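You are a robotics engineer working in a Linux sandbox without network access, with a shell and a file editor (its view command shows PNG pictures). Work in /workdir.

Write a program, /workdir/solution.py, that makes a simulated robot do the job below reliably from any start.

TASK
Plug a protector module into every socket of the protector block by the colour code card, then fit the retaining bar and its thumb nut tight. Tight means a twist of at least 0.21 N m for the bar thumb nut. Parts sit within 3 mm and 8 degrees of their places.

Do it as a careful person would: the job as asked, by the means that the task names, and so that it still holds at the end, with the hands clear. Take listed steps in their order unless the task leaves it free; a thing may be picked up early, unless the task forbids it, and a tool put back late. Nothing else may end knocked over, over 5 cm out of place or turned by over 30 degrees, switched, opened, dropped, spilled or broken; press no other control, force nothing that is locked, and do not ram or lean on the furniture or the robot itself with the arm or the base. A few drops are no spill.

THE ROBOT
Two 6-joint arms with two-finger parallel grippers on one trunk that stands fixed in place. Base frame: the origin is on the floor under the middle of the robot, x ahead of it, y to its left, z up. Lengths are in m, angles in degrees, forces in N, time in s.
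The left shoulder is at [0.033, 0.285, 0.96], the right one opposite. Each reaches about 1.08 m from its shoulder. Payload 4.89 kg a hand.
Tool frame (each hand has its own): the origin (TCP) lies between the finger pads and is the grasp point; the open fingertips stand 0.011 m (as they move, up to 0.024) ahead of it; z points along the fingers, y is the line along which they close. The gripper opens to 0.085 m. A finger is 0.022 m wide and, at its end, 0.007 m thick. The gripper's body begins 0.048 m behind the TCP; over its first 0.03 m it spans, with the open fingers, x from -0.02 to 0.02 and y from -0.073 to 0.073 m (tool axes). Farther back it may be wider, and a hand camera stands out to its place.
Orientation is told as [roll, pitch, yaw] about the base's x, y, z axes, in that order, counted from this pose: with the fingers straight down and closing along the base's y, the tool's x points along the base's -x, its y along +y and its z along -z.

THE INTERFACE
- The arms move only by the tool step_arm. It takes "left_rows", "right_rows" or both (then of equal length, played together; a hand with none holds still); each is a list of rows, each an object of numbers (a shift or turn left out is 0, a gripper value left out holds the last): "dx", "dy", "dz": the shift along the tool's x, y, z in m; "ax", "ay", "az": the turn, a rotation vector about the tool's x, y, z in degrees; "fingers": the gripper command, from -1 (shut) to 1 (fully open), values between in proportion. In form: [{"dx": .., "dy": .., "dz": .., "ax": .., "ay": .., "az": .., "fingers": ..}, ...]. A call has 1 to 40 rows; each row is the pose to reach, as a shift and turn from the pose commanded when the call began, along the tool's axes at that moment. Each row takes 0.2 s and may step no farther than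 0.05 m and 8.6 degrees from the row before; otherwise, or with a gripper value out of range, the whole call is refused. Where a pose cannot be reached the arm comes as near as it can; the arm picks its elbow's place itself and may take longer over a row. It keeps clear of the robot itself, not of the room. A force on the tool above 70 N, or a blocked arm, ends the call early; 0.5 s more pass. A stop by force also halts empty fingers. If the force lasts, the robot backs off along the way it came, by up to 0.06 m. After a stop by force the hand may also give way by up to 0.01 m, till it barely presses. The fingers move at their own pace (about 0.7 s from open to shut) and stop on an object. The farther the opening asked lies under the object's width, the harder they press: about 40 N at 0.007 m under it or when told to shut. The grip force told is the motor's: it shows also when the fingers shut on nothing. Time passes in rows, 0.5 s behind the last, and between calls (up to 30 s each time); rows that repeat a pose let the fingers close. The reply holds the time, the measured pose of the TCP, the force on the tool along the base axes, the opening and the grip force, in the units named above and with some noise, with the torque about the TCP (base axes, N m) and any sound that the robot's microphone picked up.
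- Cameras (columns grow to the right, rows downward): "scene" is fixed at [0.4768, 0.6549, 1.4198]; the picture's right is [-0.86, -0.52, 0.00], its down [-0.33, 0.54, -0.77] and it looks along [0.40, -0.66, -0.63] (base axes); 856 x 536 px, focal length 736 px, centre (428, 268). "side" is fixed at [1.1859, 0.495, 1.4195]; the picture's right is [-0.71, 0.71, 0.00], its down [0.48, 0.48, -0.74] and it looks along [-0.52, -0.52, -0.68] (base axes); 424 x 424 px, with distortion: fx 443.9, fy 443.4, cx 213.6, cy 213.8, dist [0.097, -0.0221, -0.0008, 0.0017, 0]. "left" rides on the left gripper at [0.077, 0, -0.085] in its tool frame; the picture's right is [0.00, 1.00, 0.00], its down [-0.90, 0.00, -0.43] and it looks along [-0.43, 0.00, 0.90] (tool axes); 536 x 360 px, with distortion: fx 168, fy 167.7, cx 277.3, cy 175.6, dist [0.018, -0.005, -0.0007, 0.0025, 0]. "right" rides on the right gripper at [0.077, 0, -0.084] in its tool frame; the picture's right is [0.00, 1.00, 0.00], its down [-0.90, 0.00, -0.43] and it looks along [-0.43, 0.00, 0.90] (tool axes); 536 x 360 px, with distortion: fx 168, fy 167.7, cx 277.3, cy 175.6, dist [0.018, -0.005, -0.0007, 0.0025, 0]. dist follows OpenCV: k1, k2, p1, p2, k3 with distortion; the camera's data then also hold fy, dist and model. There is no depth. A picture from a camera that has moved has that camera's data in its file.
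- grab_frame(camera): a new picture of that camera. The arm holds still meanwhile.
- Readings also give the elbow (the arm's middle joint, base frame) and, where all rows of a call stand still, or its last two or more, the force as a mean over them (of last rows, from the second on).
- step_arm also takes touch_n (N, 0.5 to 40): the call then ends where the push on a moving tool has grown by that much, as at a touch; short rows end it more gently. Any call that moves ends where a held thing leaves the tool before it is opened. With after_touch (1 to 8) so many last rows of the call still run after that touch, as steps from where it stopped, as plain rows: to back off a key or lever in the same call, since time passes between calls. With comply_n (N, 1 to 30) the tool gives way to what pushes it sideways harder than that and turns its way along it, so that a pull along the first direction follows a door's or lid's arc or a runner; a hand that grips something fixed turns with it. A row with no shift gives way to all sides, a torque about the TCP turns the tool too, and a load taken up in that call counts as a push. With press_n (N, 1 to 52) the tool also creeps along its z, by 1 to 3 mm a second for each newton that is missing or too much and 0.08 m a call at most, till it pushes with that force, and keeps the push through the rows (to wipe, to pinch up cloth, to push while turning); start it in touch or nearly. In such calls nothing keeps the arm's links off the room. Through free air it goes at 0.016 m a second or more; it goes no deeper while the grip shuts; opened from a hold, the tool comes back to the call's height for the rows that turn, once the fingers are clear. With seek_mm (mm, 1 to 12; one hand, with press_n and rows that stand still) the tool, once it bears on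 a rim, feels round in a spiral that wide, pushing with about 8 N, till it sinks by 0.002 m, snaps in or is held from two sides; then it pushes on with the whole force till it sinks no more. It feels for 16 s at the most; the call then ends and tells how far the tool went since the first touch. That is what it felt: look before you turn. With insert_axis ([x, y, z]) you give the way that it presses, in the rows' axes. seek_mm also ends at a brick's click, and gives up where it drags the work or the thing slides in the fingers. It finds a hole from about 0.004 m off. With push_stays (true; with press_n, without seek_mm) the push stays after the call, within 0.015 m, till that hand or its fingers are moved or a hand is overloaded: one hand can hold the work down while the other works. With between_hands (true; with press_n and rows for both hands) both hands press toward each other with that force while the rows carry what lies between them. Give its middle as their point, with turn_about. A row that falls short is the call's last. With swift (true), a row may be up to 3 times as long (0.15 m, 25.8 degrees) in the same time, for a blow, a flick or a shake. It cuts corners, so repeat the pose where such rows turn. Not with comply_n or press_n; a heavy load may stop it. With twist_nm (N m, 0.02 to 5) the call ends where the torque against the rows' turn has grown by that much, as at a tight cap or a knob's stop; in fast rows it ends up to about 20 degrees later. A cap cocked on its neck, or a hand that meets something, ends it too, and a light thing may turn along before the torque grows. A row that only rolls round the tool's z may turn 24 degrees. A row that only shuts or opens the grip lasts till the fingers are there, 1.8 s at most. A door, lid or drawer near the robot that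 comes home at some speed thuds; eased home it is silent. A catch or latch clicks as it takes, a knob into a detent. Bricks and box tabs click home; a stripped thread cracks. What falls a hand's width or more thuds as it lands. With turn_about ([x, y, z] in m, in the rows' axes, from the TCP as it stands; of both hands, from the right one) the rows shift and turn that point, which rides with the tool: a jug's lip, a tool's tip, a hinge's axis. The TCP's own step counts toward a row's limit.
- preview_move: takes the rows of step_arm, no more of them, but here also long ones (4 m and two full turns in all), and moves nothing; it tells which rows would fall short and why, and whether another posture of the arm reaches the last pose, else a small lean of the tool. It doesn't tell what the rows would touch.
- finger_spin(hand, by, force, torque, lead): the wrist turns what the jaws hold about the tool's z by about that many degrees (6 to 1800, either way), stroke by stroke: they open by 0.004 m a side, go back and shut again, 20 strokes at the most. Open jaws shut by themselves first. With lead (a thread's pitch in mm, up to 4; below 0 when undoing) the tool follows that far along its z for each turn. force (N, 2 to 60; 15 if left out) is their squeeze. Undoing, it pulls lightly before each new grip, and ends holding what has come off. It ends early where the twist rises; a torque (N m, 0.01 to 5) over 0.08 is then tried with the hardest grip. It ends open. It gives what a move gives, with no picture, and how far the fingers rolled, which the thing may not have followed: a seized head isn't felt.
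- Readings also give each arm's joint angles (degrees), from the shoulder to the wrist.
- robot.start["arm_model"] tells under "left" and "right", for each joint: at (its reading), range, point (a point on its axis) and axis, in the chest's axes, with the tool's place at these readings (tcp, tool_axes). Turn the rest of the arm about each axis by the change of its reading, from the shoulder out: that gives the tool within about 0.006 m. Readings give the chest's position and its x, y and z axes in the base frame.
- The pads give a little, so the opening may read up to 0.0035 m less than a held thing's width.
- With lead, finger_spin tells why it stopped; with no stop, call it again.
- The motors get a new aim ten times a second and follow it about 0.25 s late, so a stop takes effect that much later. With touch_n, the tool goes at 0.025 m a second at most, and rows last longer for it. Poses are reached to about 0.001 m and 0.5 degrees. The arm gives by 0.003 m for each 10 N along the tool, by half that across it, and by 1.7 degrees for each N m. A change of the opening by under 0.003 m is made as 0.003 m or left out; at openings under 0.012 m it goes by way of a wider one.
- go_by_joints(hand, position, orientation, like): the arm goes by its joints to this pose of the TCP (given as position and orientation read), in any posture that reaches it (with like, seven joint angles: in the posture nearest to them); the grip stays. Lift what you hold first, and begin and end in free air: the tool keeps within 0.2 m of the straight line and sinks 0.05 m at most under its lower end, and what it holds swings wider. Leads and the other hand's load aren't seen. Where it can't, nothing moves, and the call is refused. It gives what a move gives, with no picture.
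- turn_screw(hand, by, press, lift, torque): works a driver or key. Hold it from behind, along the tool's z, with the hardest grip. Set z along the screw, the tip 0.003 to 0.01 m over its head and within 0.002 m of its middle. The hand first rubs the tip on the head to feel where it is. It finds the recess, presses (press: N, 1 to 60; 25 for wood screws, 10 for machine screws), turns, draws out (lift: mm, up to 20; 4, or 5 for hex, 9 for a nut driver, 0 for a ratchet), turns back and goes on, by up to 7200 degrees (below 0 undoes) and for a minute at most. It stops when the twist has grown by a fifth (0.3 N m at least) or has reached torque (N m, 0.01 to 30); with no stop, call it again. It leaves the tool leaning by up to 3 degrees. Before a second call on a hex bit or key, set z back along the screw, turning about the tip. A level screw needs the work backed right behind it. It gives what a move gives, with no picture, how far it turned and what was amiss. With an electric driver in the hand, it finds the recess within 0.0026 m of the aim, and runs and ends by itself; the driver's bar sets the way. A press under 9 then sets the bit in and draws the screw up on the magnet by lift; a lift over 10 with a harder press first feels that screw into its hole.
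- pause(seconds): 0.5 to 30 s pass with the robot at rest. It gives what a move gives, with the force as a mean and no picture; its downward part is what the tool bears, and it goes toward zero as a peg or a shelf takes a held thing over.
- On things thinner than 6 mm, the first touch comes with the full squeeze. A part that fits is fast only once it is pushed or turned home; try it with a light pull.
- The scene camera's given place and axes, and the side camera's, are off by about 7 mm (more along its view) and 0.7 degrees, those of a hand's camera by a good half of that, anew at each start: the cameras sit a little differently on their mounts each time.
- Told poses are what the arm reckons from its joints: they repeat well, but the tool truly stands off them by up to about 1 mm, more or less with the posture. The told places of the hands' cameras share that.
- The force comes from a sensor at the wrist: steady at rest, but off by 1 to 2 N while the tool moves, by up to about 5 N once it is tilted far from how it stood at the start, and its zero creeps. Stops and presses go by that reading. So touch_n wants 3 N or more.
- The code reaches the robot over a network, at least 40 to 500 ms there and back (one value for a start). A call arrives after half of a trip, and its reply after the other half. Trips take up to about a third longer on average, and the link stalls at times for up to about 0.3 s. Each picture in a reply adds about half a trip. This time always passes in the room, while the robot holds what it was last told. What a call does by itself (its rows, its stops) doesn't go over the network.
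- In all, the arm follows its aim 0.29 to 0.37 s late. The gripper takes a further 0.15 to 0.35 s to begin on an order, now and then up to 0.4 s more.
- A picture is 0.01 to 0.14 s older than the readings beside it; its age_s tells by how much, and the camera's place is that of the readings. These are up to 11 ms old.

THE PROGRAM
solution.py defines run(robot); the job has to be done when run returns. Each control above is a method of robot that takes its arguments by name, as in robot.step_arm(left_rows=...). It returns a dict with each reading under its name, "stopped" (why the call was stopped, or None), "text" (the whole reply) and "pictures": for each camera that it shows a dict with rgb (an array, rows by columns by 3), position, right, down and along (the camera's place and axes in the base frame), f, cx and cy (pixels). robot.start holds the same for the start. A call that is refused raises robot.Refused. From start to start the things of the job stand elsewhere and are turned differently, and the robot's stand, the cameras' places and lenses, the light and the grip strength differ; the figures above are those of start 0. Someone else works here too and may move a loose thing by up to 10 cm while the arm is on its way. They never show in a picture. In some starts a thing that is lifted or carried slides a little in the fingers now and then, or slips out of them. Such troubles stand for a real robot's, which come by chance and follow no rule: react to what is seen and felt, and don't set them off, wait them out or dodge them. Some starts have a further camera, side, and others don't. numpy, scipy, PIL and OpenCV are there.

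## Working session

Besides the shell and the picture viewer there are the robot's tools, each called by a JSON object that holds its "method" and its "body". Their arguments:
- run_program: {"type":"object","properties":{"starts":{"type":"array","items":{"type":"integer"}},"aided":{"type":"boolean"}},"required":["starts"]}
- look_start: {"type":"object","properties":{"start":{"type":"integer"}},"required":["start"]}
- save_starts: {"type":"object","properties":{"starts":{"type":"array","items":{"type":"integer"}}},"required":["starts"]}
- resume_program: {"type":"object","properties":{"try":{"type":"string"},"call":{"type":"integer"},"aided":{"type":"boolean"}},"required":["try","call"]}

Start 0 reads:
time: 0.0
left_position: [0.527, 0.1917, 1.0684]
left_orientation: [0.0, -0.1, 0.0]
left_force: [0.0, 0.0, 0.0]
left_moment: [0.0, 0.0, 0.0]
left_grip_width: 0.0852
left_finger_force: 0.0
left_joint angles: [11.1, 2.3, 0.0, 98.6, 101.0, 90.0, 11.1]
left_elbow: [0.075, 0.41, 1.3849]
right_position: [0.6161, -0.2192, 1.0459]
right_orientation: [0.0, 0.0, 0.0]
right_force: [0.0, 0.0, 0.0]
right_moment: [0.0, 0.0, 0.0]
right_grip_width: 0.0852
right_finger_force: 0.1
right_joint angles: [6.8, 12.7, 0.0, 90.1, 102.8, 90.0, 6.8]
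right_elbow: [0.1518, -0.4021, 1.375]
chest position: [-0.0, -0.0, 0.96]
chest axes: [[1.0, -0.0002, 0.0], [0.0002, 1.0, 0.0], [0.0, 0.0, 1.0]]
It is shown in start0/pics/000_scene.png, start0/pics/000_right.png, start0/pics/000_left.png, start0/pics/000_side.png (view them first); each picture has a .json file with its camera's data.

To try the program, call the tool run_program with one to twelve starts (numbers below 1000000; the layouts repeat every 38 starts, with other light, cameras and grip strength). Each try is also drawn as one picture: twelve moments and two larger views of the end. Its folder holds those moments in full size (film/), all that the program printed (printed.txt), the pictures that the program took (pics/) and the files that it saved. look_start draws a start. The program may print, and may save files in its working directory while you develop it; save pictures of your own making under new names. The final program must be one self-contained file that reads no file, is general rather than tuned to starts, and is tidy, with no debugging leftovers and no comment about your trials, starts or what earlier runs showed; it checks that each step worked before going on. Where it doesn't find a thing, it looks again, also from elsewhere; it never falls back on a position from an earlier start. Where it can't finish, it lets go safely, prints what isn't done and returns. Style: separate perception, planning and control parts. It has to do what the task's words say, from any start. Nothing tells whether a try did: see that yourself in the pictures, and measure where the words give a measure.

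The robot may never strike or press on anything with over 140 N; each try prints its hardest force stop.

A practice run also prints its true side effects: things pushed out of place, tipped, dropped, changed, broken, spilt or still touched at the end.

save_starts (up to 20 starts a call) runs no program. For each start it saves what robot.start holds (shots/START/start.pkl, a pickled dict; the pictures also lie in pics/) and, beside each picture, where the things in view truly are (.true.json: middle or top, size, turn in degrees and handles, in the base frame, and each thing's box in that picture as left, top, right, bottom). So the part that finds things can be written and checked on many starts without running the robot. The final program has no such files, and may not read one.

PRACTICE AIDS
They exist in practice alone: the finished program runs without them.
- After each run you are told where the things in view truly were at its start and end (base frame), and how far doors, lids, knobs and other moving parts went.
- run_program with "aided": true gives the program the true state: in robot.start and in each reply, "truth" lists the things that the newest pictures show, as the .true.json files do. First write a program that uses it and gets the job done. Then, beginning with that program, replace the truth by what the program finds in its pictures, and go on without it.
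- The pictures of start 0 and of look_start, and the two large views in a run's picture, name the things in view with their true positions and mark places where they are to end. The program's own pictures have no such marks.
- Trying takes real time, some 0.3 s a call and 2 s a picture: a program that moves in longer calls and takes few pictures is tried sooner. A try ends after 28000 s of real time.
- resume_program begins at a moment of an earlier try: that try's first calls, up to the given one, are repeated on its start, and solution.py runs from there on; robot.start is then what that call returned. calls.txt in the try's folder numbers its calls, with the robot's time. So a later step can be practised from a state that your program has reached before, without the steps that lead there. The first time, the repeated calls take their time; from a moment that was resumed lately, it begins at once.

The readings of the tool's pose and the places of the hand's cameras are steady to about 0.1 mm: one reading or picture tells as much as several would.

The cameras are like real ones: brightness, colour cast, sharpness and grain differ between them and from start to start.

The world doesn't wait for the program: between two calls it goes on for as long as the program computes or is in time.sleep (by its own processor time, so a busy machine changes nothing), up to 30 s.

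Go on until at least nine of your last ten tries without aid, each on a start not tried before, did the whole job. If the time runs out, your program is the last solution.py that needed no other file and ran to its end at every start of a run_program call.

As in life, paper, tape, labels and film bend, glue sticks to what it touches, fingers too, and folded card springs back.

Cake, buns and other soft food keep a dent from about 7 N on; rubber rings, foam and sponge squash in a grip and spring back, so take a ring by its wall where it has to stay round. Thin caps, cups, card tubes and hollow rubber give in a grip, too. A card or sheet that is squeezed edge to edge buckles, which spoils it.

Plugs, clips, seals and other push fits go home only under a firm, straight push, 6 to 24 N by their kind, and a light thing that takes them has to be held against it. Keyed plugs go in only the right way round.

```bash
cd /workdir; ls -laR . | head -50; for f in start0/pics/*.json; do echo $f; cat $f; echo; done; nproc; free -g; python3 -c "import cv2,scipy,numpy;print(cv2.__version__,scipy.__version__,numpy.__version__)"
```

```text
.:
total 16
drwxr-xr-x  4 agent agent 4096 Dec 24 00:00 .
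drwxr-xr-x 22 root  root  4096 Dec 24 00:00 ..
drwxr-xr-x  2 agent agent 4096 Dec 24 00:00 pics
drwxr-xr-x  3 agent agent 4096 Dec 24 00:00 start0

./pics:
total 8
drwxr-xr-x 2 agent agent 4096 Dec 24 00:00 .
drwxr-xr-x 4 agent agent 4096 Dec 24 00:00 ..

./start0:
total 12
drwxr-xr-x 3 agent agent 4096 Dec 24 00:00 .
drwxr-xr-x 4 agent agent 4096 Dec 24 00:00 ..
drwxr-xr-x 2 agent agent 4096 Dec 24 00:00 pics

./start0/pics:
total 1648
drwxr-xr-x 2 agent agent   4096 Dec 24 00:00 .
drwxr-xr-x 3 agent agent   4096 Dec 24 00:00 ..
-rw-r--r-- 1 agent agent    272 Jan  1  1970 000_left.json
-rw-r--r-- 1 agent agent 300083 Jan  1  1970 000_left.png
-rw-r--r-- 1 agent agent    268 Jan  1  1970 000_right.json
-rw-r--r-- 1 agent agent 258849 Jan  1  1970 000_right.png
-rw-r--r-- 1 agent agent    198 Jan  1  1970 000_scene.json
-rw-r--r-- 1 agent agent 786890 Jan  1  1970 000_scene.png
-rw-r--r-- 1 agent agent    273 Jan  1  1970 000_side.json
-rw-r--r-- 1 agent agent 303918 Jan  1  1970 000_side.png
start0/pics/000_left.json
{"position": [0.4501, 0.1907, 1.1529], "right": [0.0004, 1.0, 0.0019], "down": [0.9022, -0.0012, 0.4313], "along": [0.4313, 0.0016, -0.9022], "f": 168.0, "cx": 277.3, "cy": 175.6, "fy": 167.7, "dist": [0.018, -0.005, -0.0007, 0.0025, 0], "model": "radial", "age_s": 0.036}
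start0/pics/000_right.json
{"position": [0.5392, -0.22, 1.1302], "right": [-0.0002, 1.0, 0.001], "down": [0.903, -0.0003, 0.4297], "along": [0.4297, 0.001, -0.903], "f": 168.0, "cx": 277.3, "cy": 175.6, "fy": 167.7, "dist": [0.018, -0.005, -0.0007, 0.0025, 0], "model": "radial", "age_s": 0.033}
start0/pics/000_scene.json
{"position": [0.4768, 0.6549, 1.4198], "right": [-0.8567, -0.5159, 0.0], "down": [-0.3265, 0.5421, -0.7743], "along": [0.3994, -0.6633, -0.6328], "f": 736.3, "cx": 428.0, "cy": 268.0, "age_s": 0.02}
start0/pics/000_side.json
{"position": [1.1859, 0.495, 1.4195], "right": [-0.707, 0.7072, 0.0], "down": [0.4782, 0.4781, -0.7367], "along": [-0.521, -0.5208, -0.6762], "f": 443.9, "cx": 213.6, "cy": 213.8, "fy": 443.4, "dist": [0.097, -0.0221, -0.0008, 0.0017, 0], "model": "radial", "age_s": 0.041}
2
               total        used        free      shared  buff/cache   available
Mem:               3           0           3           0           0           3
Swap:              0           0           0
4.12.0 1.16.1 2.3.5
```

View /workdir/start0/pics/000_scene.png

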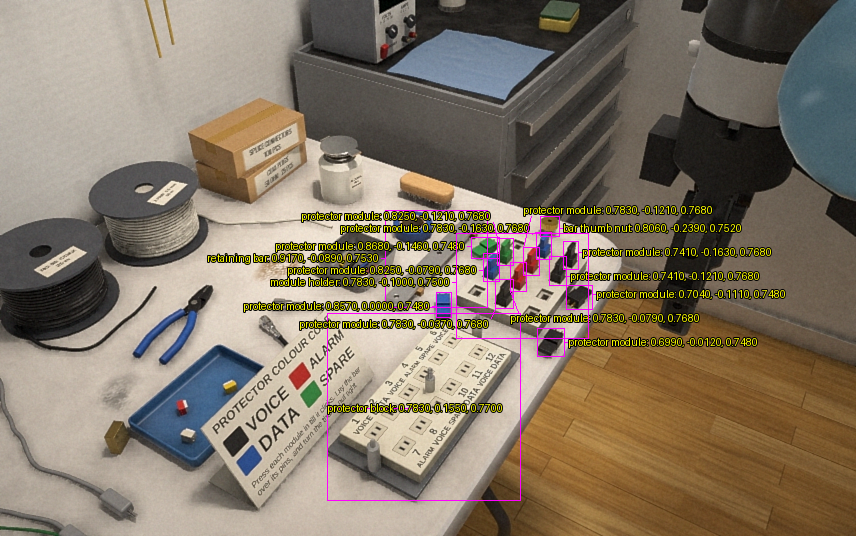

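View /workdir/start0/pics/000_right.png

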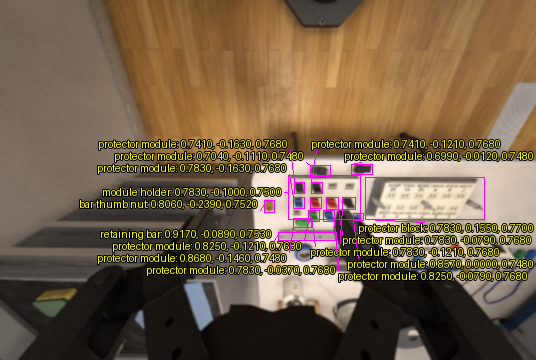

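View /workdir/start0/pics/000_left.png

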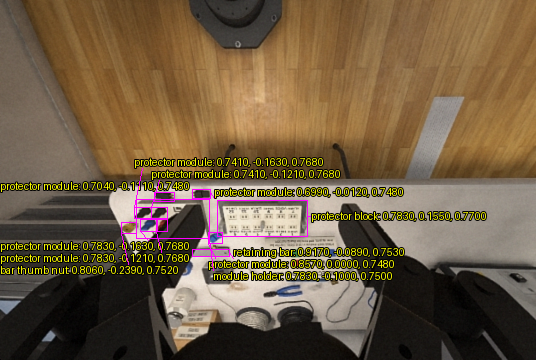

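View /workdir/start0/pics/000_side.png

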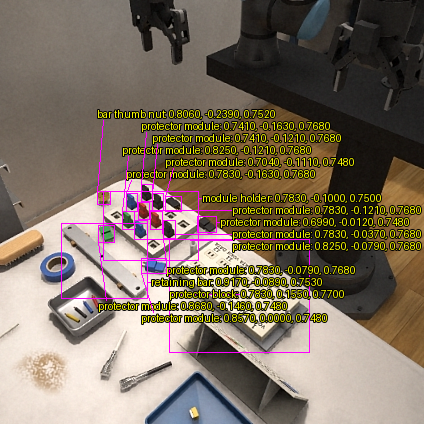

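{"method": "save_starts", "body": {"starts": [0,1,2,3,4,5,6,7,8,9,10,11,12,13,14,15,16,17,18,19]}}

```text
shots/0: start.pkl, pics/000_scene.true.json, pics/000_right.true.json, pics/000_left.true.json, pics/000_side.true.json
shots/1: start.pkl, pics/000_scene.true.json, pics/000_right.true.json, pics/000_left.true.json, pics/000_side.true.json
shots/2: start.pkl, pics/000_scene.true.json, pics/000_right.true.json, pics/000_left.true.json, pics/000_side.true.json
shots/3: start.pkl, pics/000_scene.true.json, pics/000_right.true.json, pics/000_left.true.json, pics/000_side.true.json
shots/4: start.pkl, pics/000_scene.true.json, pics/000_right.true.json, pics/000_left.true.json, pics/000_side.true.json
shots/5: start.pkl, pics/000_scene.true.json, pics/000_right.true.json, pics/000_left.true.json, pics/000_side.true.json
shots/6: start.pkl, pics/000_scene.true.json, pics/000_right.true.json, pics/000_left.true.json, pics/000_side.true.json
shots/7: start.pkl, pics/000_scene.true.json, pics/000_right.true.json, pics/000_left.true.json, pics/000_side.true.json
shots/8: start.pkl, pics/000_scene.true.json, pics/000_right.true.json, pics/000_left.true.json, pics/000_side.true.json
shots/9: start.pkl, pics/000_scene.true.json, pics/000_right.true.json, pics/000_left.true.json, pics/000_side.true.json
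shots/10: start.pkl, pics/000_scene.true.json, pics/000_right.true.json, pics/000_left.true.json, pics/000_side.true.json
shots/11: start.pkl, pics/000_scene.true.json, pics/000_right.true.json, pics/000_left.true.json, pics/000_side.true.json
shots/12: start.pkl, pics/000_scene.true.json, pics/000_right.true.json, pics/000_left.true.json, pics/000_side.true.json
shots/13: start.pkl, pics/000_scene.true.json, pics/000_right.true.json, pics/000_left.true.json, pics/000_side.true.json
shots/14: start.pkl, pics/000_scene.true.json, pics/000_right.true.json, pics/000_left.true.json, pics/000_side.true.json
shots/15: start.pkl, pics/000_scene.true.json, pics/000_right.true.json, pics/000_left.true.json, pics/000_side.true.json
shots/16: start.pkl, pics/000_scene.true.json, pics/000_right.true.json, pics/000_left.true.json, pics/000_side.true.json
shots/17: start.pkl, pics/000_scene.true.json, pics/000_right.true.json, pics/000_left.true.json, pics/000_side.true.json
shots/18: start.pkl, pics/000_scene.true.json, pics/000_right.true.json, pics/000_left.true.json, pics/000_side.true.json
shots/19: start.pkl, pics/000_scene.true.json, pics/000_right.true.json, pics/000_left.true.json, pics/000_side.true.json
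```

```bash
cd /workdir; ls shots/0 shots/0/pics; cat shots/0/pics/000_scene.true.json; python3 -c "
import pickle
d=pickle.load(open('shots/0/start.pkl','rb'))
for k,v in d.items():
    if k!='pictures': print(k,repr(v))
for k,v in d['pictures'].items(): print(k,{a:(b if a!='rgb' else b.shape) for a,b in v.items()})
"; pip list 2>/dev/null; which gcc g++ cc; fc-list | head -30
```

```text
shots/0:
pics
start.pkl

shots/0/pics:
000_left.json
000_left.png
000_left.true.json
000_right.json
000_right.png
000_right.true.json
000_scene.json
000_scene.png
000_scene.true.json
000_side.json
000_side.png
000_side.true.json
{"time_s": 0.0, "things": [{"name": "protector block", "centre": [0.783, 0.155, 0.77], "size": [0.25, 0.12, 0.06], "yaw": -90.0, "tilt": 0, "foot_top_z": [0.74, 0.8], "box": [327, 313, 520, 500]}, {"name": "retaining bar", "centre": [0.917, -0.089, 0.753], "size": [0.25, 0.028, 0.006], "yaw": -90.0, "tilt": 0, "foot_top_z": [0.75, 0.756], "box": [385, 210, 487, 307]}, {"name": "protector module", "centre": [0.699, -0.012, 0.748], "size": [0.02, 0.016, 0.047], "yaw": 179.0, "tilt": 90, "foot_top_z": [0.74, 0.756], "box": [537, 328, 564, 356]}, {"name": "protector module", "centre": [0.783, -0.163, 0.768], "size": [0.02, 0.016, 0.047], "yaw": -90.0, "tilt": 0, "foot_top_z": [0.745, 0.792], "box": [536, 232, 551, 259]}, {"name": "protector module", "centre": [0.704, -0.111, 0.748], "size": [0.02, 0.016, 0.047], "yaw": -9.0, "tilt": 90, "foot_top_z": [0.74, 0.756], "box": [566, 285, 592, 309]}, {"name": "protector module", "centre": [0.783, -0.079, 0.768], "size": [0.02, 0.016, 0.047], "yaw": -90.0, "tilt": 0, "foot_top_z": [0.745, 0.792], "box": [510, 262, 526, 291]}, {"name": "protector module", "centre": [0.825, -0.121, 0.768], "size": [0.02, 0.016, 0.047], "yaw":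 -90.0, "tilt": 0, "foot_top_z": [0.745, 0.792], "box": [497, 238, 513, 265]}, {"name": "protector module", "centre": [0.741, -0.121, 0.768], "size": [0.02, 0.016, 0.047], "yaw": -90.0, "tilt": 0, "foot_top_z": [0.745, 0.792], "box": [549, 256, 566, 285]}, {"name": "protector module", "centre": [0.783, -0.121, 0.768], "size": [0.02, 0.016, 0.047], "yaw": -90.0, "tilt": 0, "foot_top_z": [0.745, 0.792], "box": [523, 247, 539, 275]}, {"name": "protector module", "centre": [0.741, -0.163, 0.768], "size": [0.02, 0.016, 0.047], "yaw": -90.0, "tilt": 0, "foot_top_z": [0.745, 0.792], "box": [563, 241, 578, 269]}, {"name": "protector module", "centre": [0.868, -0.146, 0.748], "size": [0.02, 0.016, 0.047], "yaw": -17.0, "tilt": 90, "foot_top_z": [0.74, 0.756], "box": [471, 237, 499, 258]}, {"name": "protector module", "centre": [0.857, 0.0, 0.748], "size": [0.02, 0.016, 0.047], "yaw": -148.0, "tilt": 90, "foot_top_z": [0.74, 0.756], "box": [436, 292, 451, 317]}, {"name": "protector module", "centre": [0.783, -0.037, 0.768], "size": [0.02, 0.016, 0.047], "yaw": -90.0, "tilt": 0, "foot_top_z": [0.745, 0.792], "box": [495, 279, 513, 308]}, {"name": "protector module", "centre": [0.825, -0.079, 0.768], "size": [0.02, 0.016, 0.047], "yaw": -90.0, "tilt": 0, "foot_top_z": [0.745, 0.792], "box": [483, 253, 499, 281]}, {"name": "bar thumb nut", "centre": [0.806, -0.239, 0.752], "size": [0.028, 0.028, 0.025], "yaw": 76.0, "tilt": 0, "foot_top_z": [0.74, 0.765], "box": [540, 216, 559, 236]}, {"name": "module holder", "centre": [0.783, -0.1, 0.75], "size": [0.17, 0.124, 0.02], "yaw": -90.0, "tilt": 0, "foot_top_z": [0.74, 0.76], "box": [456, 233, 588, 338]}]}stopped None
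text 'time: 0.0\nleft_position: [0.527, 0.1917, 1.0684]\nleft_orientation: [0.0, -0.1, 0.0]\nleft_force: [0.0, 0.0, 0.0]\nleft_moment: [0.0, 0.0, 0.0]\nleft_grip_width: 0.0852\nleft_finger_force: 0.0\nleft_joint angles: [11.1, 2.3, 0.0, 98.6, 101.0, 90.0, 11.1]\nleft_elbow: [0.075, 0.41, 1.3849]\nright_position: [0.6161, -0.2192, 1.0459]\nright_orientation: [0.0, 0.0, 0.0]\nright_force: [0.0, 0.0, 0.0]\nright_moment: [0.0, 0.0, 0.0]\nright_grip_width: 0.0852\nright_finger_force: 0.1\nright_joint angles: [6.8, 12.7, 0.0, 90.1, 102.8, 90.0, 6.8]\nright_elbow: [0.1518, -0.4021, 1.375]\nchest position: [-0.0, -0.0, 0.96]\nchest axes: [[1.0, -0.0002, 0.0], [0.0002, 1.0, 0.0], [0.0, 0.0, 1.0]]'
time 0.0
left_position [0.527, 0.1917, 1.0684]
left_orientation [0.0, -0.1, 0.0]
left_force [0.0, 0.0, 0.0]
left_moment [0.0, 0.0, 0.0]
left_grip_width 0.0852
left_finger_force 0.0
left_joint angles [11.1, 2.3, 0.0, 98.6, 101.0, 90.0, 11.1]
left_elbow [0.075, 0.41, 1.3849]
right_position [0.6161, -0.2192, 1.0459]
right_orientation [0.0, 0.0, 0.0]
right_force [0.0, 0.0, 0.0]
right_moment [0.0, 0.0, 0.0]
right_grip_width 0.0852
right_finger_force 0.1
right_joint angles [6.8, 12.7, 0.0, 90.1, 102.8, 90.0, 6.8]
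right_elbow [0.1518, -0.4021, 1.375]
chest position [-0.0, -0.0, 0.96]
chest axes [[1.0, -0.0002, 0.0], [0.0002, 1.0, 0.0], [0.0, 0.0, 1.0]]
arm_model {'left': {'at': [11.11, 2.29, 0.0, 98.63, 101.02, 90.05, 11.08], 'range': [[-170.0, 170.0], [-95.0, 112.0], [0.0, 0.0], [2.0, 164.0], [-66.0, 273.0], [-170.0, 170.0], [-175.0, 175.0]], 'point': [[0.06, 0.42, 0.0], [0.0334, 0.2846, 0.0], [0.0334, 0.2846, 0.0], [0.0753, 0.4099, 0.4247], [0.453, 0.3357, 0.3503], [0.4286, 0.2111, 0.3503], [0.5269, 0.1919, 0.2505]], 'axis': [[0.0, 0.0, -1.0], [0.1926, 0.9813, 0.0], [0.0, 0.0, 0.0], [0.1926, 0.9813, 0.0], [-0.1926, -0.9813, 0.0], [0.9813, -0.1926, 0.0016], [-0.0018, -0.0005, 1.0]], 'slides': [False, False, False, False, False, False, False], 'tcp': [0.5271, 0.1919, 0.1085], 'tool_axes': [[-1.0, 0.0004, -0.0018], [0.0004, 1.0, 0.0005], [0.0018, 0.0005, -1.0]]}, 'right': {'at': [6.78, 12.73, 0.0, 90.08, 102.8, 90.01, 6.78], 'range': [[-170.0, 170.0], [-95.0, 112.0], [0.0, 0.0], [2.0, 164.0], [-66.0, 273.0], [-170.0, 170.0], [-175.0, 175.0]], 'point': [[0.06, -0.42, 0.0], [0.0437, -0.283, 0.0], [0.0437, -0.283, 0.0], [0.1522, -0.402, 0.4146], [0.5317, -0.3569, 0.3277], [0.5167, -0.2308, 0.3277], [0.6161, -0.219, 0.2277]], 'axis': [[0.0, 0.0, 1.0], [-0.118, 0.993, 0.0], [0.0, 0.0, 0.0], [-0.118, 0.993, 0.0], [0.118, -0.993, 0.0], [-0.993, -0.118, 0.0], [0.0001, -0.0002, -1.0]], 'slides': [False, False, False, False, False, False, False], 'tcp': [0.6161, -0.219, 0.0857], 'tool_axes': [[-1.0, 0.0, -0.0001], [0.0, 1.0, -0.0002], [0.0001, -0.0002, -1.0]]}}
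scene {'position': array([0.4768, 0.6549, 1.4198]), 'right': array([-0.8567, -0.5159,  0.    ]), 'down': array([-0.3265,  0.5421, -0.7743]), 'along': array([ 0.3994, -0.6633, -0.6328]), 'f': 736.3, 'cx': 428.0, 'cy': 268.0, 'age_s': 0.02, 'rgb': (536, 856, 3)}
right {'position': array([ 0.5392, -0.22  ,  1.1302]), 'right': array([-2.e-04,  1.e+00,  1.e-03]), 'down': array([ 9.030e-01, -3.000e-04,  4.297e-01]), 'along': array([ 0.4297,  0.001 , -0.903 ]), 'f': 168.0, 'cx': 277.3, 'cy': 175.6, 'fy': 167.7, 'dist': array([ 0.018 , -0.005 , -0.0007,  0.0025,  0.    ]), 'model': 'radial', 'age_s': 0.033, 'rgb': (360, 536, 3)}
left {'position': array([0.4501, 0.1907, 1.1529]), 'right': array([4.0e-04, 1.0e+00, 1.9e-03]), 'down': array([ 0.9022, -0.0012,  0.4313]), 'along': array([ 0.4313,  0.0016, -0.9022]), 'f': 168.0, 'cx': 277.3, 'cy': 175.6, 'fy': 167.7, 'dist': array([ 0.018 , -0.005 , -0.0007,  0.0025,  0.    ]), 'model': 'radial', 'age_s': 0.036, 'rgb': (360, 536, 3)}
side {'position': array([1.1859, 0.495 , 1.4195]), 'right': array([-0.707 ,  0.7072,  0.    ]), 'down': array([ 0.4782,  0.4781, -0.7367]), 'along': array([-0.521 , -0.5208, -0.6762]), 'f': 443.9, 'cx': 213.6, 'cy': 213.8, 'fy': 443.4, 'dist': array([ 0.097 , -0.0221, -0.0008,  0.0017,  0.    ]), 'model': 'radial', 'age_s': 0.041, 'rgb': (424, 424, 3)}which: no gcc in (/usr/local/sbin:/usr/local/bin:/usr/sbin:/usr/bin:/sbin:/bin)
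which: no g++ in (/usr/local/sbin:/usr/local/bin:/usr/sbin:/usr/bin:/sbin:/bin)
which: no cc in (/usr/local/sbin:/usr/local/bin:/usr/sbin:/usr/bin:/sbin:/bin)
bash: fc-list: command not found
```

View /workdir/shots/0/pics/000_scene.png

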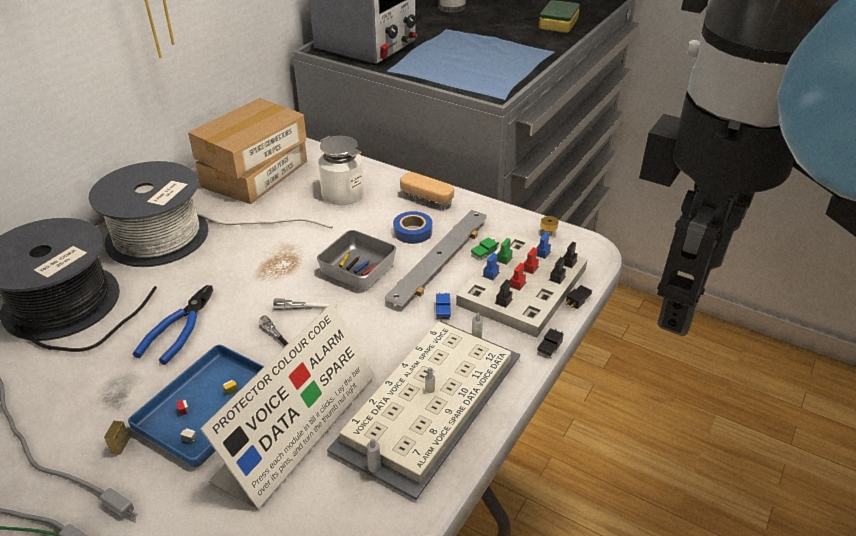

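{"method": "save_starts", "body": {"starts": [20,21,22,23,24,25,26,27,28,29,30,31,32,33,34,35,36,37,38,39]}}

```text
shots/20: start.pkl, pics/000_scene.true.json, pics/000_right.true.json, pics/000_left.true.json, pics/000_side.true.json
shots/21: start.pkl, pics/000_scene.true.json, pics/000_right.true.json, pics/000_left.true.json, pics/000_side.true.json
shots/22: start.pkl, pics/000_scene.true.json, pics/000_right.true.json, pics/000_left.true.json, pics/000_side.true.json
shots/23: start.pkl, pics/000_scene.true.json, pics/000_right.true.json, pics/000_left.true.json, pics/000_side.true.json
shots/24: start.pkl, pics/000_scene.true.json, pics/000_right.true.json, pics/000_left.true.json, pics/000_side.true.json
shots/25: start.pkl, pics/000_scene.true.json, pics/000_right.true.json, pics/000_left.true.json, pics/000_side.true.json
shots/26: start.pkl, pics/000_scene.true.json, pics/000_right.true.json, pics/000_left.true.json, pics/000_side.true.json
shots/27: start.pkl, pics/000_scene.true.json, pics/000_right.true.json, pics/000_left.true.json, pics/000_side.true.json
shots/28: start.pkl, pics/000_scene.true.json, pics/000_right.true.json, pics/000_left.true.json, pics/000_side.true.json
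shots/29: start.pkl, pics/000_scene.true.json, pics/000_right.true.json, pics/000_left.true.json, pics/000_side.true.json
shots/30: start.pkl, pics/000_scene.true.json, pics/000_right.true.json, pics/000_left.true.json, pics/000_side.true.json
shots/31: start.pkl, pics/000_scene.true.json, pics/000_right.true.json, pics/000_left.true.json, pics/000_side.true.json
shots/32: start.pkl, pics/000_scene.true.json, pics/000_right.true.json, pics/000_left.true.json, pics/000_side.true.json
shots/33: start.pkl, pics/000_scene.true.json, pics/000_right.true.json, pics/000_left.true.json, pics/000_side.true.json
shots/34: start.pkl, pics/000_scene.true.json, pics/000_right.true.json, pics/000_left.true.json, pics/000_side.true.json
shots/35: start.pkl, pics/000_scene.true.json, pics/000_right.true.json, pics/000_left.true.json, pics/000_side.true.json
shots/36: start.pkl, pics/000_scene.true.json, pics/000_right.true.json, pics/000_left.true.json, pics/000_side.true.json
shots/37: start.pkl, pics/000_scene.true.json, pics/000_right.true.json, pics/000_left.true.json, pics/000_side.true.json
shots/38: start.pkl, pics/000_scene.true.json, pics/000_right.true.json, pics/000_left.true.json, pics/000_side.true.json
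shots/39: start.pkl, pics/000_scene.true.json, pics/000_right.true.json, pics/000_left.true.json, pics/000_side.true.json
```

View /workdir/v/z.png

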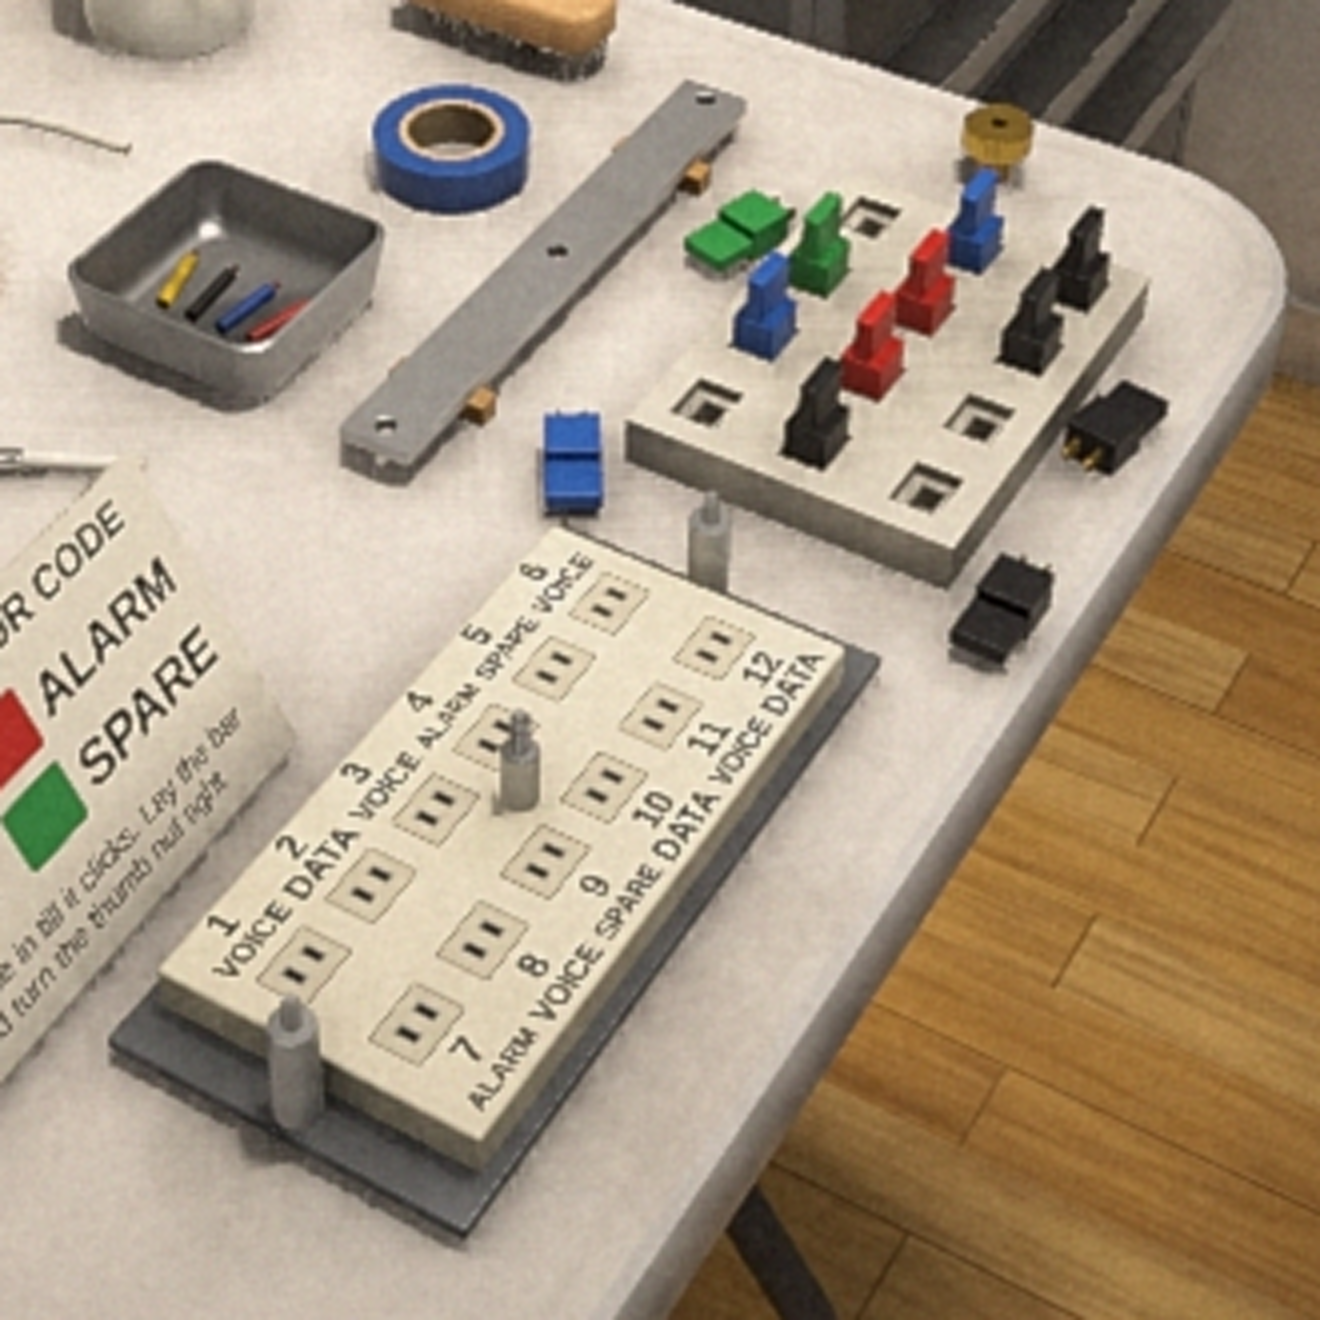

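View /workdir/v/m0.png

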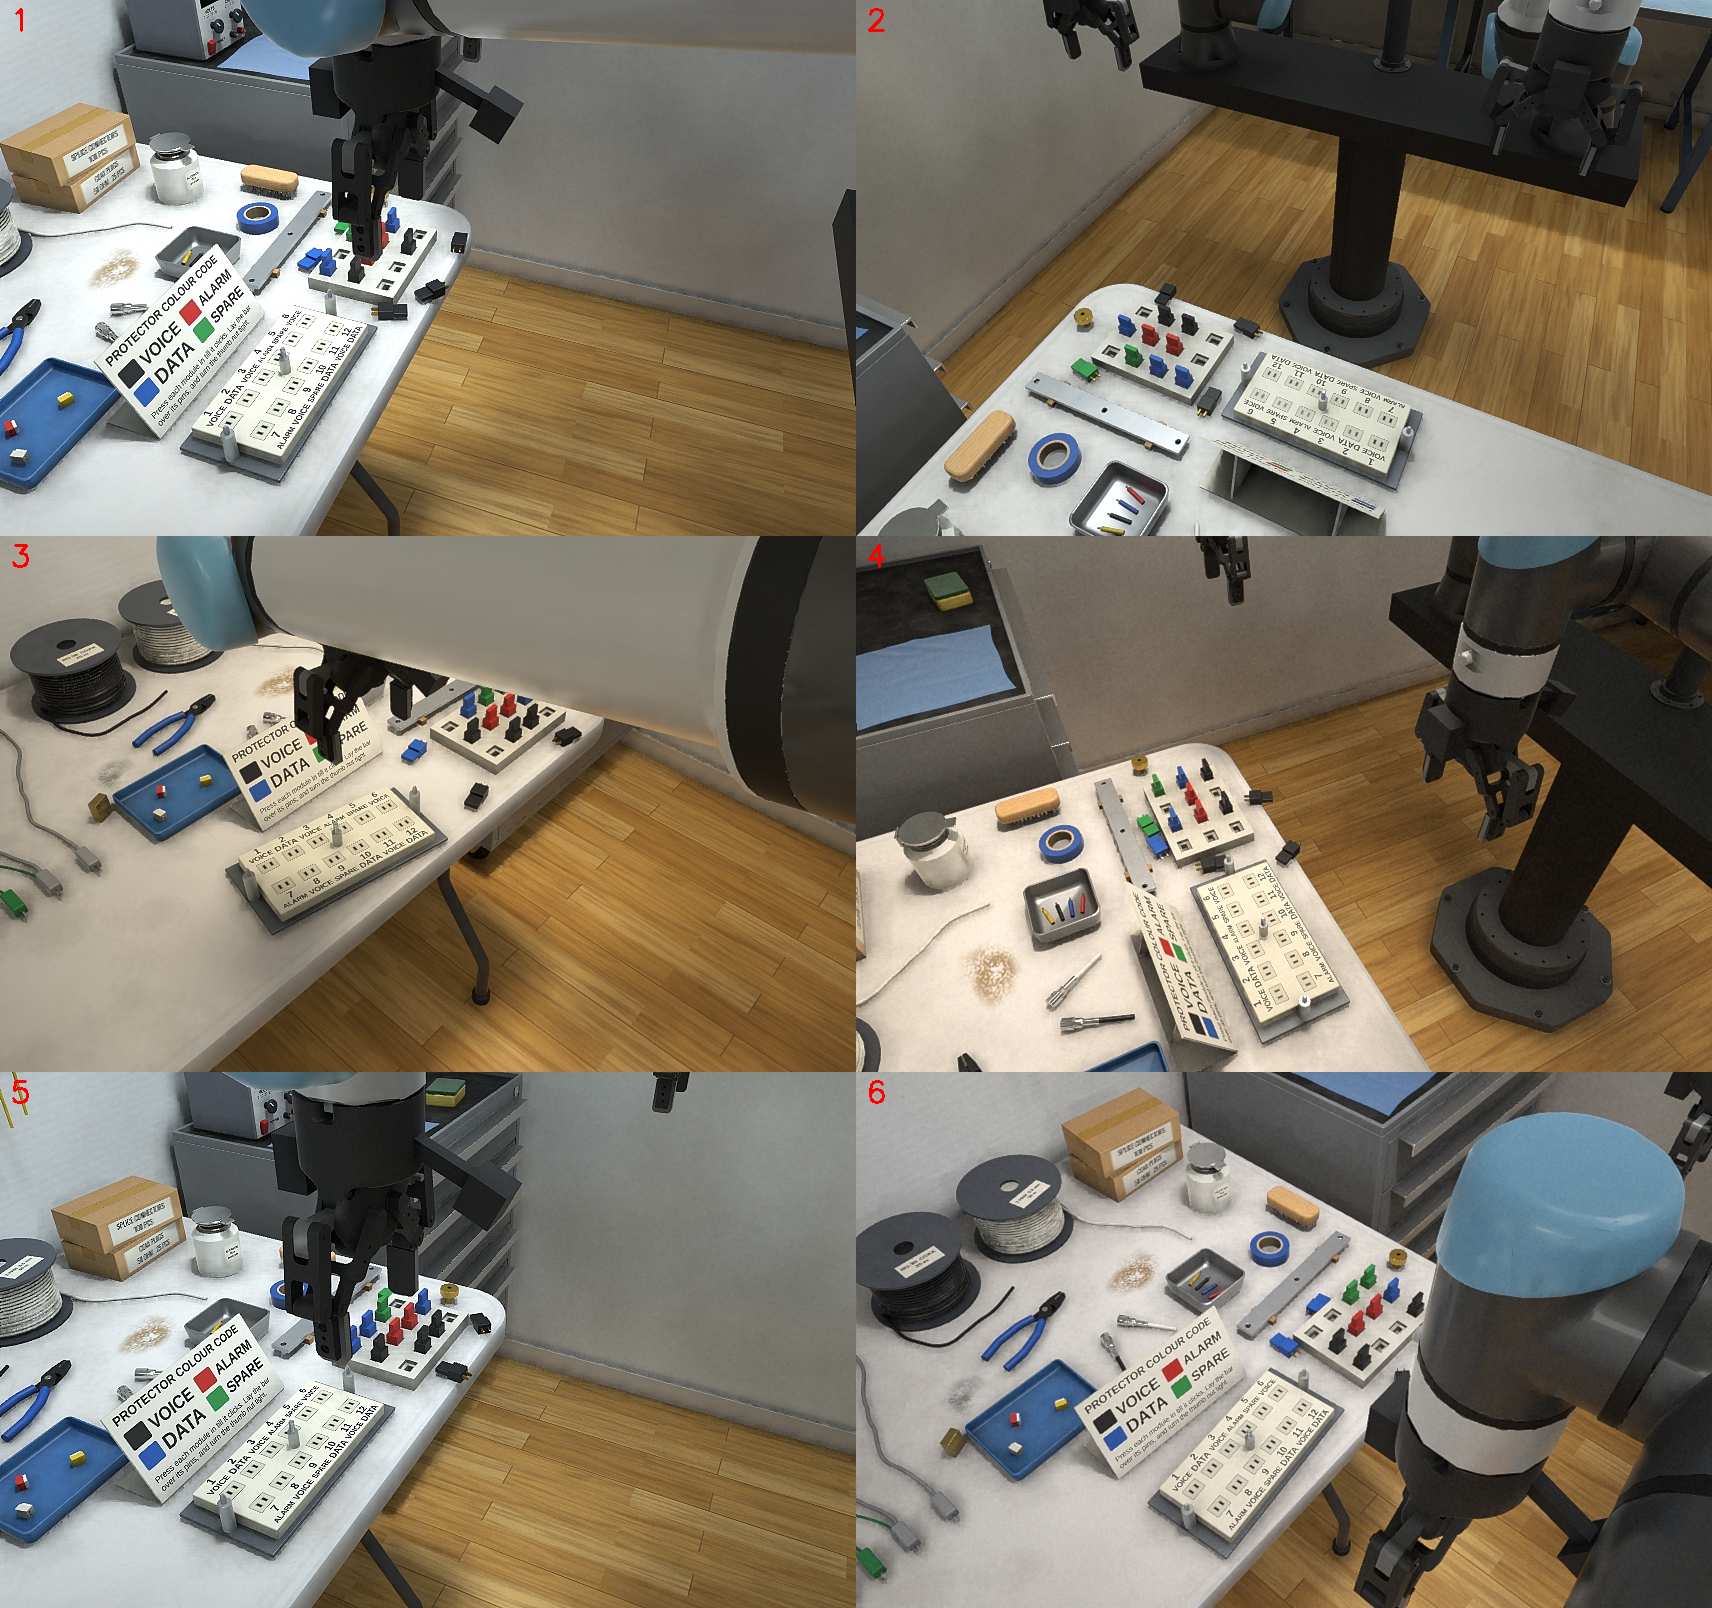

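```bash
cd /workdir; cat > dev/tr.py <<'E'
import json,glob,pickle,numpy as np
def truth(s):
    out={}
    for f in glob.glob(f'/workdir/shots/{s}/pics/*.true.json'):
        for t in json.load(open(f))['things']:
            out[(t['name'],tuple(t['centre']))]=t
    return list(out.values())
def start(s): return pickle.load(open(f'/workdir/shots/{s}/start.pkl','rb'))
E
python3 -c "
import sys;sys.path.insert(0,'dev')
from tr import *
for s in range(40):
    T=truth(s);d=start(s)
    g=lambda n:[t for t in T if t['name']==n]
    b=g('protector block')[0];a=np.radians(b['yaw']+90);R=np.array([[np.cos(a),np.sin(a)],[-np.sin(a),np.cos(a)]])
    f=lambda t:'(%d,%d,%d)'%(*np.round(1000*R@(np.array(t['centre'][:2])-b['centre'][:2])),t['yaw']-b['yaw'])
    print(s,b['centre'],b['yaw'],'H',*map(f,g('module holder')),'B',*map(f,g('retaining bar')),'N',*map(f,g('bar thumb nut')),len(g('protector module')),*[f(t) for t in g('protector module') if t['tilt']>5], set(t['name'] for t in T)-{'protector block','module holder','retaining bar','bar thumb nut','protector module'} or '')
"
python3 -c "
import sys;sys.path.insert(0,'dev')
from tr import *
for s in range(0,40,2):
    d=start(s);p=d['pictures']
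    print(s,d['chest position'][2],d['left_position'],d['right_position'],p['scene']['position'].round(2),p['scene']['f'],p['right']['f'],p['right']['rgb'].shape, p['side']['position'].round(2) if 'side' in p else None)
"
```

```text
0 [0.783, 0.155, 0.77] -90.0 H (0,-255,0) B (134,-244,0) N (23,-394,166) 12 (-84,-167,269) (-79,-266,81) (85,-301,73) (74,-155,-58) 
1 [0.783, 0.055, 0.77] -90.0 H (0,-255,0) B (136,-258,3) N (56,-403,-34) 12 (-62,-157,23) (-100,-217,235) (-98,-334,100) (79,-324,-85) (82,-224,257) 
2 [0.833, 0.205, 0.77] -90.0 H B (125,-268,1) N (4,-398,-14) 12 (-91,-160,80) (-100,-315,183) (79,-336,79) (51,-149,3) 
3 [0.769, 0.187, 0.77] -101.0 H B (184,-322,9) N (94,-467,20) 12 (-21,-206,-64) (-2,-390,90) (104,-195,-70) {'colour code card'}
4 [0.783, 0.105, 0.77] -90.0 H (0,-255,0) B (117,-265,0) N (49,-401,11) 12 (-98,-121,208) (79,-267,-79) (-102,-246,-21) (77,-215,99) (17,-151,-10) 
5 [0.833, 0.105, 0.77] -90.0 H B (133,-281,-1) N (-11,-385,223) 12 (-95,-221,177) (-82,-340,133) (75,-350,88) {'colour code card'}
6 [0.864, 0.21, 0.77] -84.0 H (-8,-261,-6) B (120,-277,-2) N (18,-403,-55) 12 (-102,-206,-52) (-102,-298,248) (63,-167,172) (69,-255,91) 
7 [0.783, 0.205, 0.77] -90.0 H (13,-230,2) B (119,-286,1) N (-52,-359,197) 12 (-81,-213,269) (-92,-299,-43) 
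8 [0.733, 0.105, 0.77] -90.0 H (0,-255,0) B (131,-245,1) N (-55,-394,116) 12 (-103,-117,137) (-75,-221,-87) (91,-151,209) 
9 [0.783, 0.205, 0.77] -90.0 H (-4,-267,0) B (120,-241,1) N (3,-405,208) 12 (80,-296,90) 
10 [0.833, 0.105, 0.77] -90.0 H (16,-261,-2) B (120,-266,1) N (10,-390,186) 12 (-62,-154,186) (-83,-265,240) 
11 [0.868, 0.179, 0.77] -91.0 H (27,-315,2) B (146,-353,5) N (60,-467,14) 12 (-77,-174,148) (-69,-384,144) (27,-190,102) 
12 [0.833, 0.105, 0.77] -90.0 H B (134,-289,-5) N (18,-384,-27) 12 (-17,-150,201) (-81,-302,189) {'colour code card'}
13 [0.833, 0.155, 0.77] -90.0 H B (132,-287,-1) N (29,-402,59) 12 (-99,-212,22) (-86,-338,78) (40,-365,229) (77,-156,-26) {'colour code card'}
14 [0.783, 0.105, 0.77] -90.0 H B (123,-275,1) N (-12,-411,-9) 12 (-94,-124,208) (-79,-266,-64) (67,-156,-33) (-12,-154,2) {'colour code card'}
15 [0.833, 0.105, 0.77] -90.0 H B (130,-272,-5) N (-47,-408,92) 12 (-18,-355,0) (-88,-259,-88) (-8,-149,188) 
16 [0.833, 0.205, 0.77] -90.0 H (0,-255,0) B (121,-275,1) N (-14,-372,-83) 12 (-73,-163,264) (79,-316,93) 
17 [0.883, 0.105, 0.77] -90.0 H B (124,-266,-1) N (-8,-395,20) 12 (-94,-127,243) (-82,-267,64) (57,-150,-31) 
18 [0.783, 0.105, 0.77] -90.0 H (-9,-247,-1) B (139,-272,-1) N (46,-371,254) 12 (-94,-134,1) (77,-302,110) (93,-213,270) 
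19 [0.883, 0.255, 0.77] -90.0 H (-3,-244,-7) B (122,-256,4) N (51,-388,138) 12 (90,-274,90) (-36,-352,178) (69,-316,76) 
20 [0.833, 0.205, 0.77] -90.0 H B (131,-246,-2) N (64,-378,112) 12 (-88,-196,97) (81,-300,248) (61,-155,-15) (76,-250,88) 
21 [0.869, 0.322, 0.77] 90.0 H B (-137,355,-184) N (-18,450,-14) 12 (11,178,46) (-99,365,77) (62,329,-90) 
22 [0.733, 0.055, 0.77] -90.0 H (0,-255,0) B (130,-261,-6) N (-1,-377,206) 12 (-100,-132,38) (-80,-264,260) (-93,-340,-52) (61,-155,3) (-23,-150,210) 
23 [0.733, 0.105, 0.77] -90.0 H B (134,-254,-2) N (48,-417,53) 12 (-96,-167,152) (18,-354,177) (-96,-242,117) (-31,-357,-89) {'colour code card'}
24 [0.883, 0.105, 0.77] -90.0 H (4,-241,2) B (132,-278,1) N (-22,-410,136) 12 (-78,-185,184) (-87,-294,86) (-51,-346,152) 
25 [0.783, 0.155, 0.77] -90.0 H (7,-273,-1) B (122,-255,-3) N (-21,-435,84) 12 (-97,-288,-42) (77,-152,79) 
26 [0.883, 0.255, 0.77] -90.0 H B (124,-258,0) N (31,-386,129) 12 (-45,-154,183) (-91,-280,219) (63,-155,203) (77,-256,269) 
27 [0.883, 0.105, 0.77] -90.0 H B (136,-277,0) N (15,-400,35) 12 (-80,-170,64) (90,-148,-84) (50,-161,-82) 
28 [0.833, 0.055, 0.77] -90.0 H (-17,-266,2) B (124,-276,-1) N (20,-394,123) 12 (-100,-100,-67) (60,-260,109) 
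29 [0.733, 0.255, 0.77] -90.0 H B (121,-282,2) N (18,-375,-14) 12 (-68,-154,224) (-85,-250,111) (81,-294,106) (-100,-327,-10) (2,-152,186) {'colour code card'}
30 [0.863, 0.164, 0.77] 79.0 H B (-199,225,-167) N (-69,401,-113) 12 (22,185,-126) (-69,372,-22) (-152,340,14) (-122,141,12) {'colour code card'}
31 [0.883, 0.155, 0.77] -90.0 H (0,-255,0) B (124,-279,-1) N (-30,-402,63) 12 (-32,-157,174) (-86,-360,199) (78,-310,94) 
32 [0.833, 0.255, 0.77] -90.0 H B (126,-268,6) N (-4,-389,230) 12 (-87,-210,106) (-97,-321,173) {'colour code card'}
33 [0.883, 0.105, 0.77] -90.0 H B (128,-273,-2) N (5,-393,233) 12 (-73,-229,88) (-77,-298,98) (-83,-352,143) (80,-340,78) (74,-160,-73) 
34 [0.883, 0.105, 0.77] -90.0 H B (128,-270,5) N (-20,-418,193) 12 (-94,-215,-83) (-80,-314,78) 
35 [0.883, 0.205, 0.77] -90.0 H (0,-255,0) B (101,-298,2) N (-20,-399,12) 12 (-66,-151,-20) (-5,-353,-3) (-75,-234,88) (-91,-304,257) 
36 [0.883, 0.055, 0.77] -90.0 H (0,-255,0) B (131,-272,-3) N (37,-380,100) 12 (-82,-191,110) (78,-306,260) (78,-167,-85) 
37 [0.883, 0.155, 0.77] -90.0 H (15,-238,-2) B (129,-272,-5) N (-4,-390,267) 12 (-97,-201,45) (-82,-298,-70) 
38 [0.783, 0.155, 0.77] -90.0 H B (134,-244,0) N (23,-394,166) 12 (-84,-167,269) (-79,-266,81) (85,-301,73) (74,-155,-58) {'colour code card'}
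39 [0.783, 0.055, 0.77] -90.0 H (0,-255,0) B (136,-258,3) N (56,-403,-34) 12 (-62,-157,23) (-100,-217,235) (-98,-334,100) (79,-324,-85) (82,-224,257) 
0 0.96 [0.527, 0.1917, 1.0684] [0.6161, -0.2192, 1.0459] [0.48 0.65 1.42] 736.3 168.0 (360, 536, 3) [1.19 0.5  1.42]
2 0.9599 [0.6283, 0.3662, 1.0904] [0.5906, -0.2739, 1.0579] [1.26 0.35 1.47] 604.8 168.0 (360, 536, 3) [ 0.42 -0.01  1.68]
4 0.9601 [0.6004, 0.1969, 1.0164] [0.6572, -0.2919, 1.0436] [0.95 0.51 1.47] 606.6 168.0 (360, 536, 3) [ 0.45 -0.02  1.69]
6 0.9599 [0.5821, 0.326, 1.0931] [0.6274, -0.2867, 1.0159] [0.52 0.54 1.54] 736.3 168.0 (360, 536, 3) [ 1.37 -0.13  1.54]
8 0.9599 [0.5655, 0.2152, 1.0696] [0.5894, -0.2897, 1.0863] [1.08 0.26 1.54] 604.5 168.0 (360, 536, 3) [0.41 0.16 1.66]
10 0.9601 [0.5476, 0.1204, 0.9985] [0.5988, -0.2748, 1.0763] [0.55 0.41 1.57] 706.5 168.0 (360, 536, 3) [ 1.35 -0.01  1.48]
12 0.96 [0.7107, 0.2959, 0.9945] [0.6421, -0.3746, 1.0439] [1.   0.63 1.37] 639.5 168.0 (360, 536, 3) [ 0.49 -0.05  1.72]
14 0.9601 [0.5728, 0.2424, 1.0084] [0.6689, -0.4492, 1.0306] [1.29 0.09 1.47] 733.2 168.0 (360, 536, 3) [0.51 0.52 1.43]
16 0.9599 [0.5215, 0.2058, 0.9906] [0.5668, -0.239, 1.0437] [0.51 0.47 1.58] 720.0 168.0 (360, 536, 3) [1.22 0.1  1.58]
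18 0.9598 [0.5217, 0.2055, 1.0415] [0.5239, -0.3101, 1.0791] [1.17 0.22 1.55] 588.3 168.0 (360, 536, 3) [0.45 0.42 1.55]
20 0.9601 [0.6039, 0.2432, 1.0914] [0.6259, -0.326, 1.0807] [0.38 0.6  1.35] 736.3 168.0 (360, 536, 3) [0.67 0.17 1.73]
22 0.96 [0.5554, 0.0744, 1.0413] [0.5994, -0.353, 1.0443] [ 0.23 -0.66  1.37] 736.3 168.0 (360, 536, 3) [0.27 0.51 1.37]
24 0.9599 [0.5435, 0.137, 1.0695] [0.6642, -0.3138, 1.0446] [0.47 0.61 1.32] 736.3 168.0 (360, 536, 3) [ 0.68 -0.01  1.75]
26 0.96 [0.5501, 0.3246, 0.9972] [0.5325, -0.1747, 1.09] [0.51 0.68 1.49] 736.3 168.0 (360, 536, 3) [0.5  0.05 1.72]
28 0.9599 [0.5515, 0.0999, 1.0846] [0.6055, -0.4561, 1.0193] [0.46 0.47 1.37] 736.3 168.0 (360, 536, 3) [ 0.59 -0.2   1.72]
30 0.96 [0.6665, 0.257, 1.0547] [0.5557, -0.2658, 1.0856] [ 0.48 -0.65  1.34] 730.6 168.0 (360, 536, 3) [0.09 0.79 1.51]
32 0.96 [0.6543, 0.4353, 1.04] [0.5592, -0.2096, 1.085] [1.3  0.17 1.55] 660.5 168.0 (360, 536, 3) [0.44 0.11 1.71]
34 0.96 [0.5382, 0.1569, 1.0551] [0.5759, -0.3892, 1.0599] [0.5  0.59 1.34] 736.3 168.0 (360, 536, 3) [0.76 0.12 1.74]
36 0.96 [0.5353, 0.1652, 0.986] [0.6407, -0.3505, 1.0292] [0.43 0.46 1.45] 736.3 168.0 (360, 536, 3) [1.18 0.49 1.38]
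38 0.9598 [0.6766, 0.1988, 0.9961] [0.5737, -0.208, 1.0204] [1.27 0.29 1.47] 656.0 168.0 (360, 536, 3) [0.48 0.82 1.05]
```

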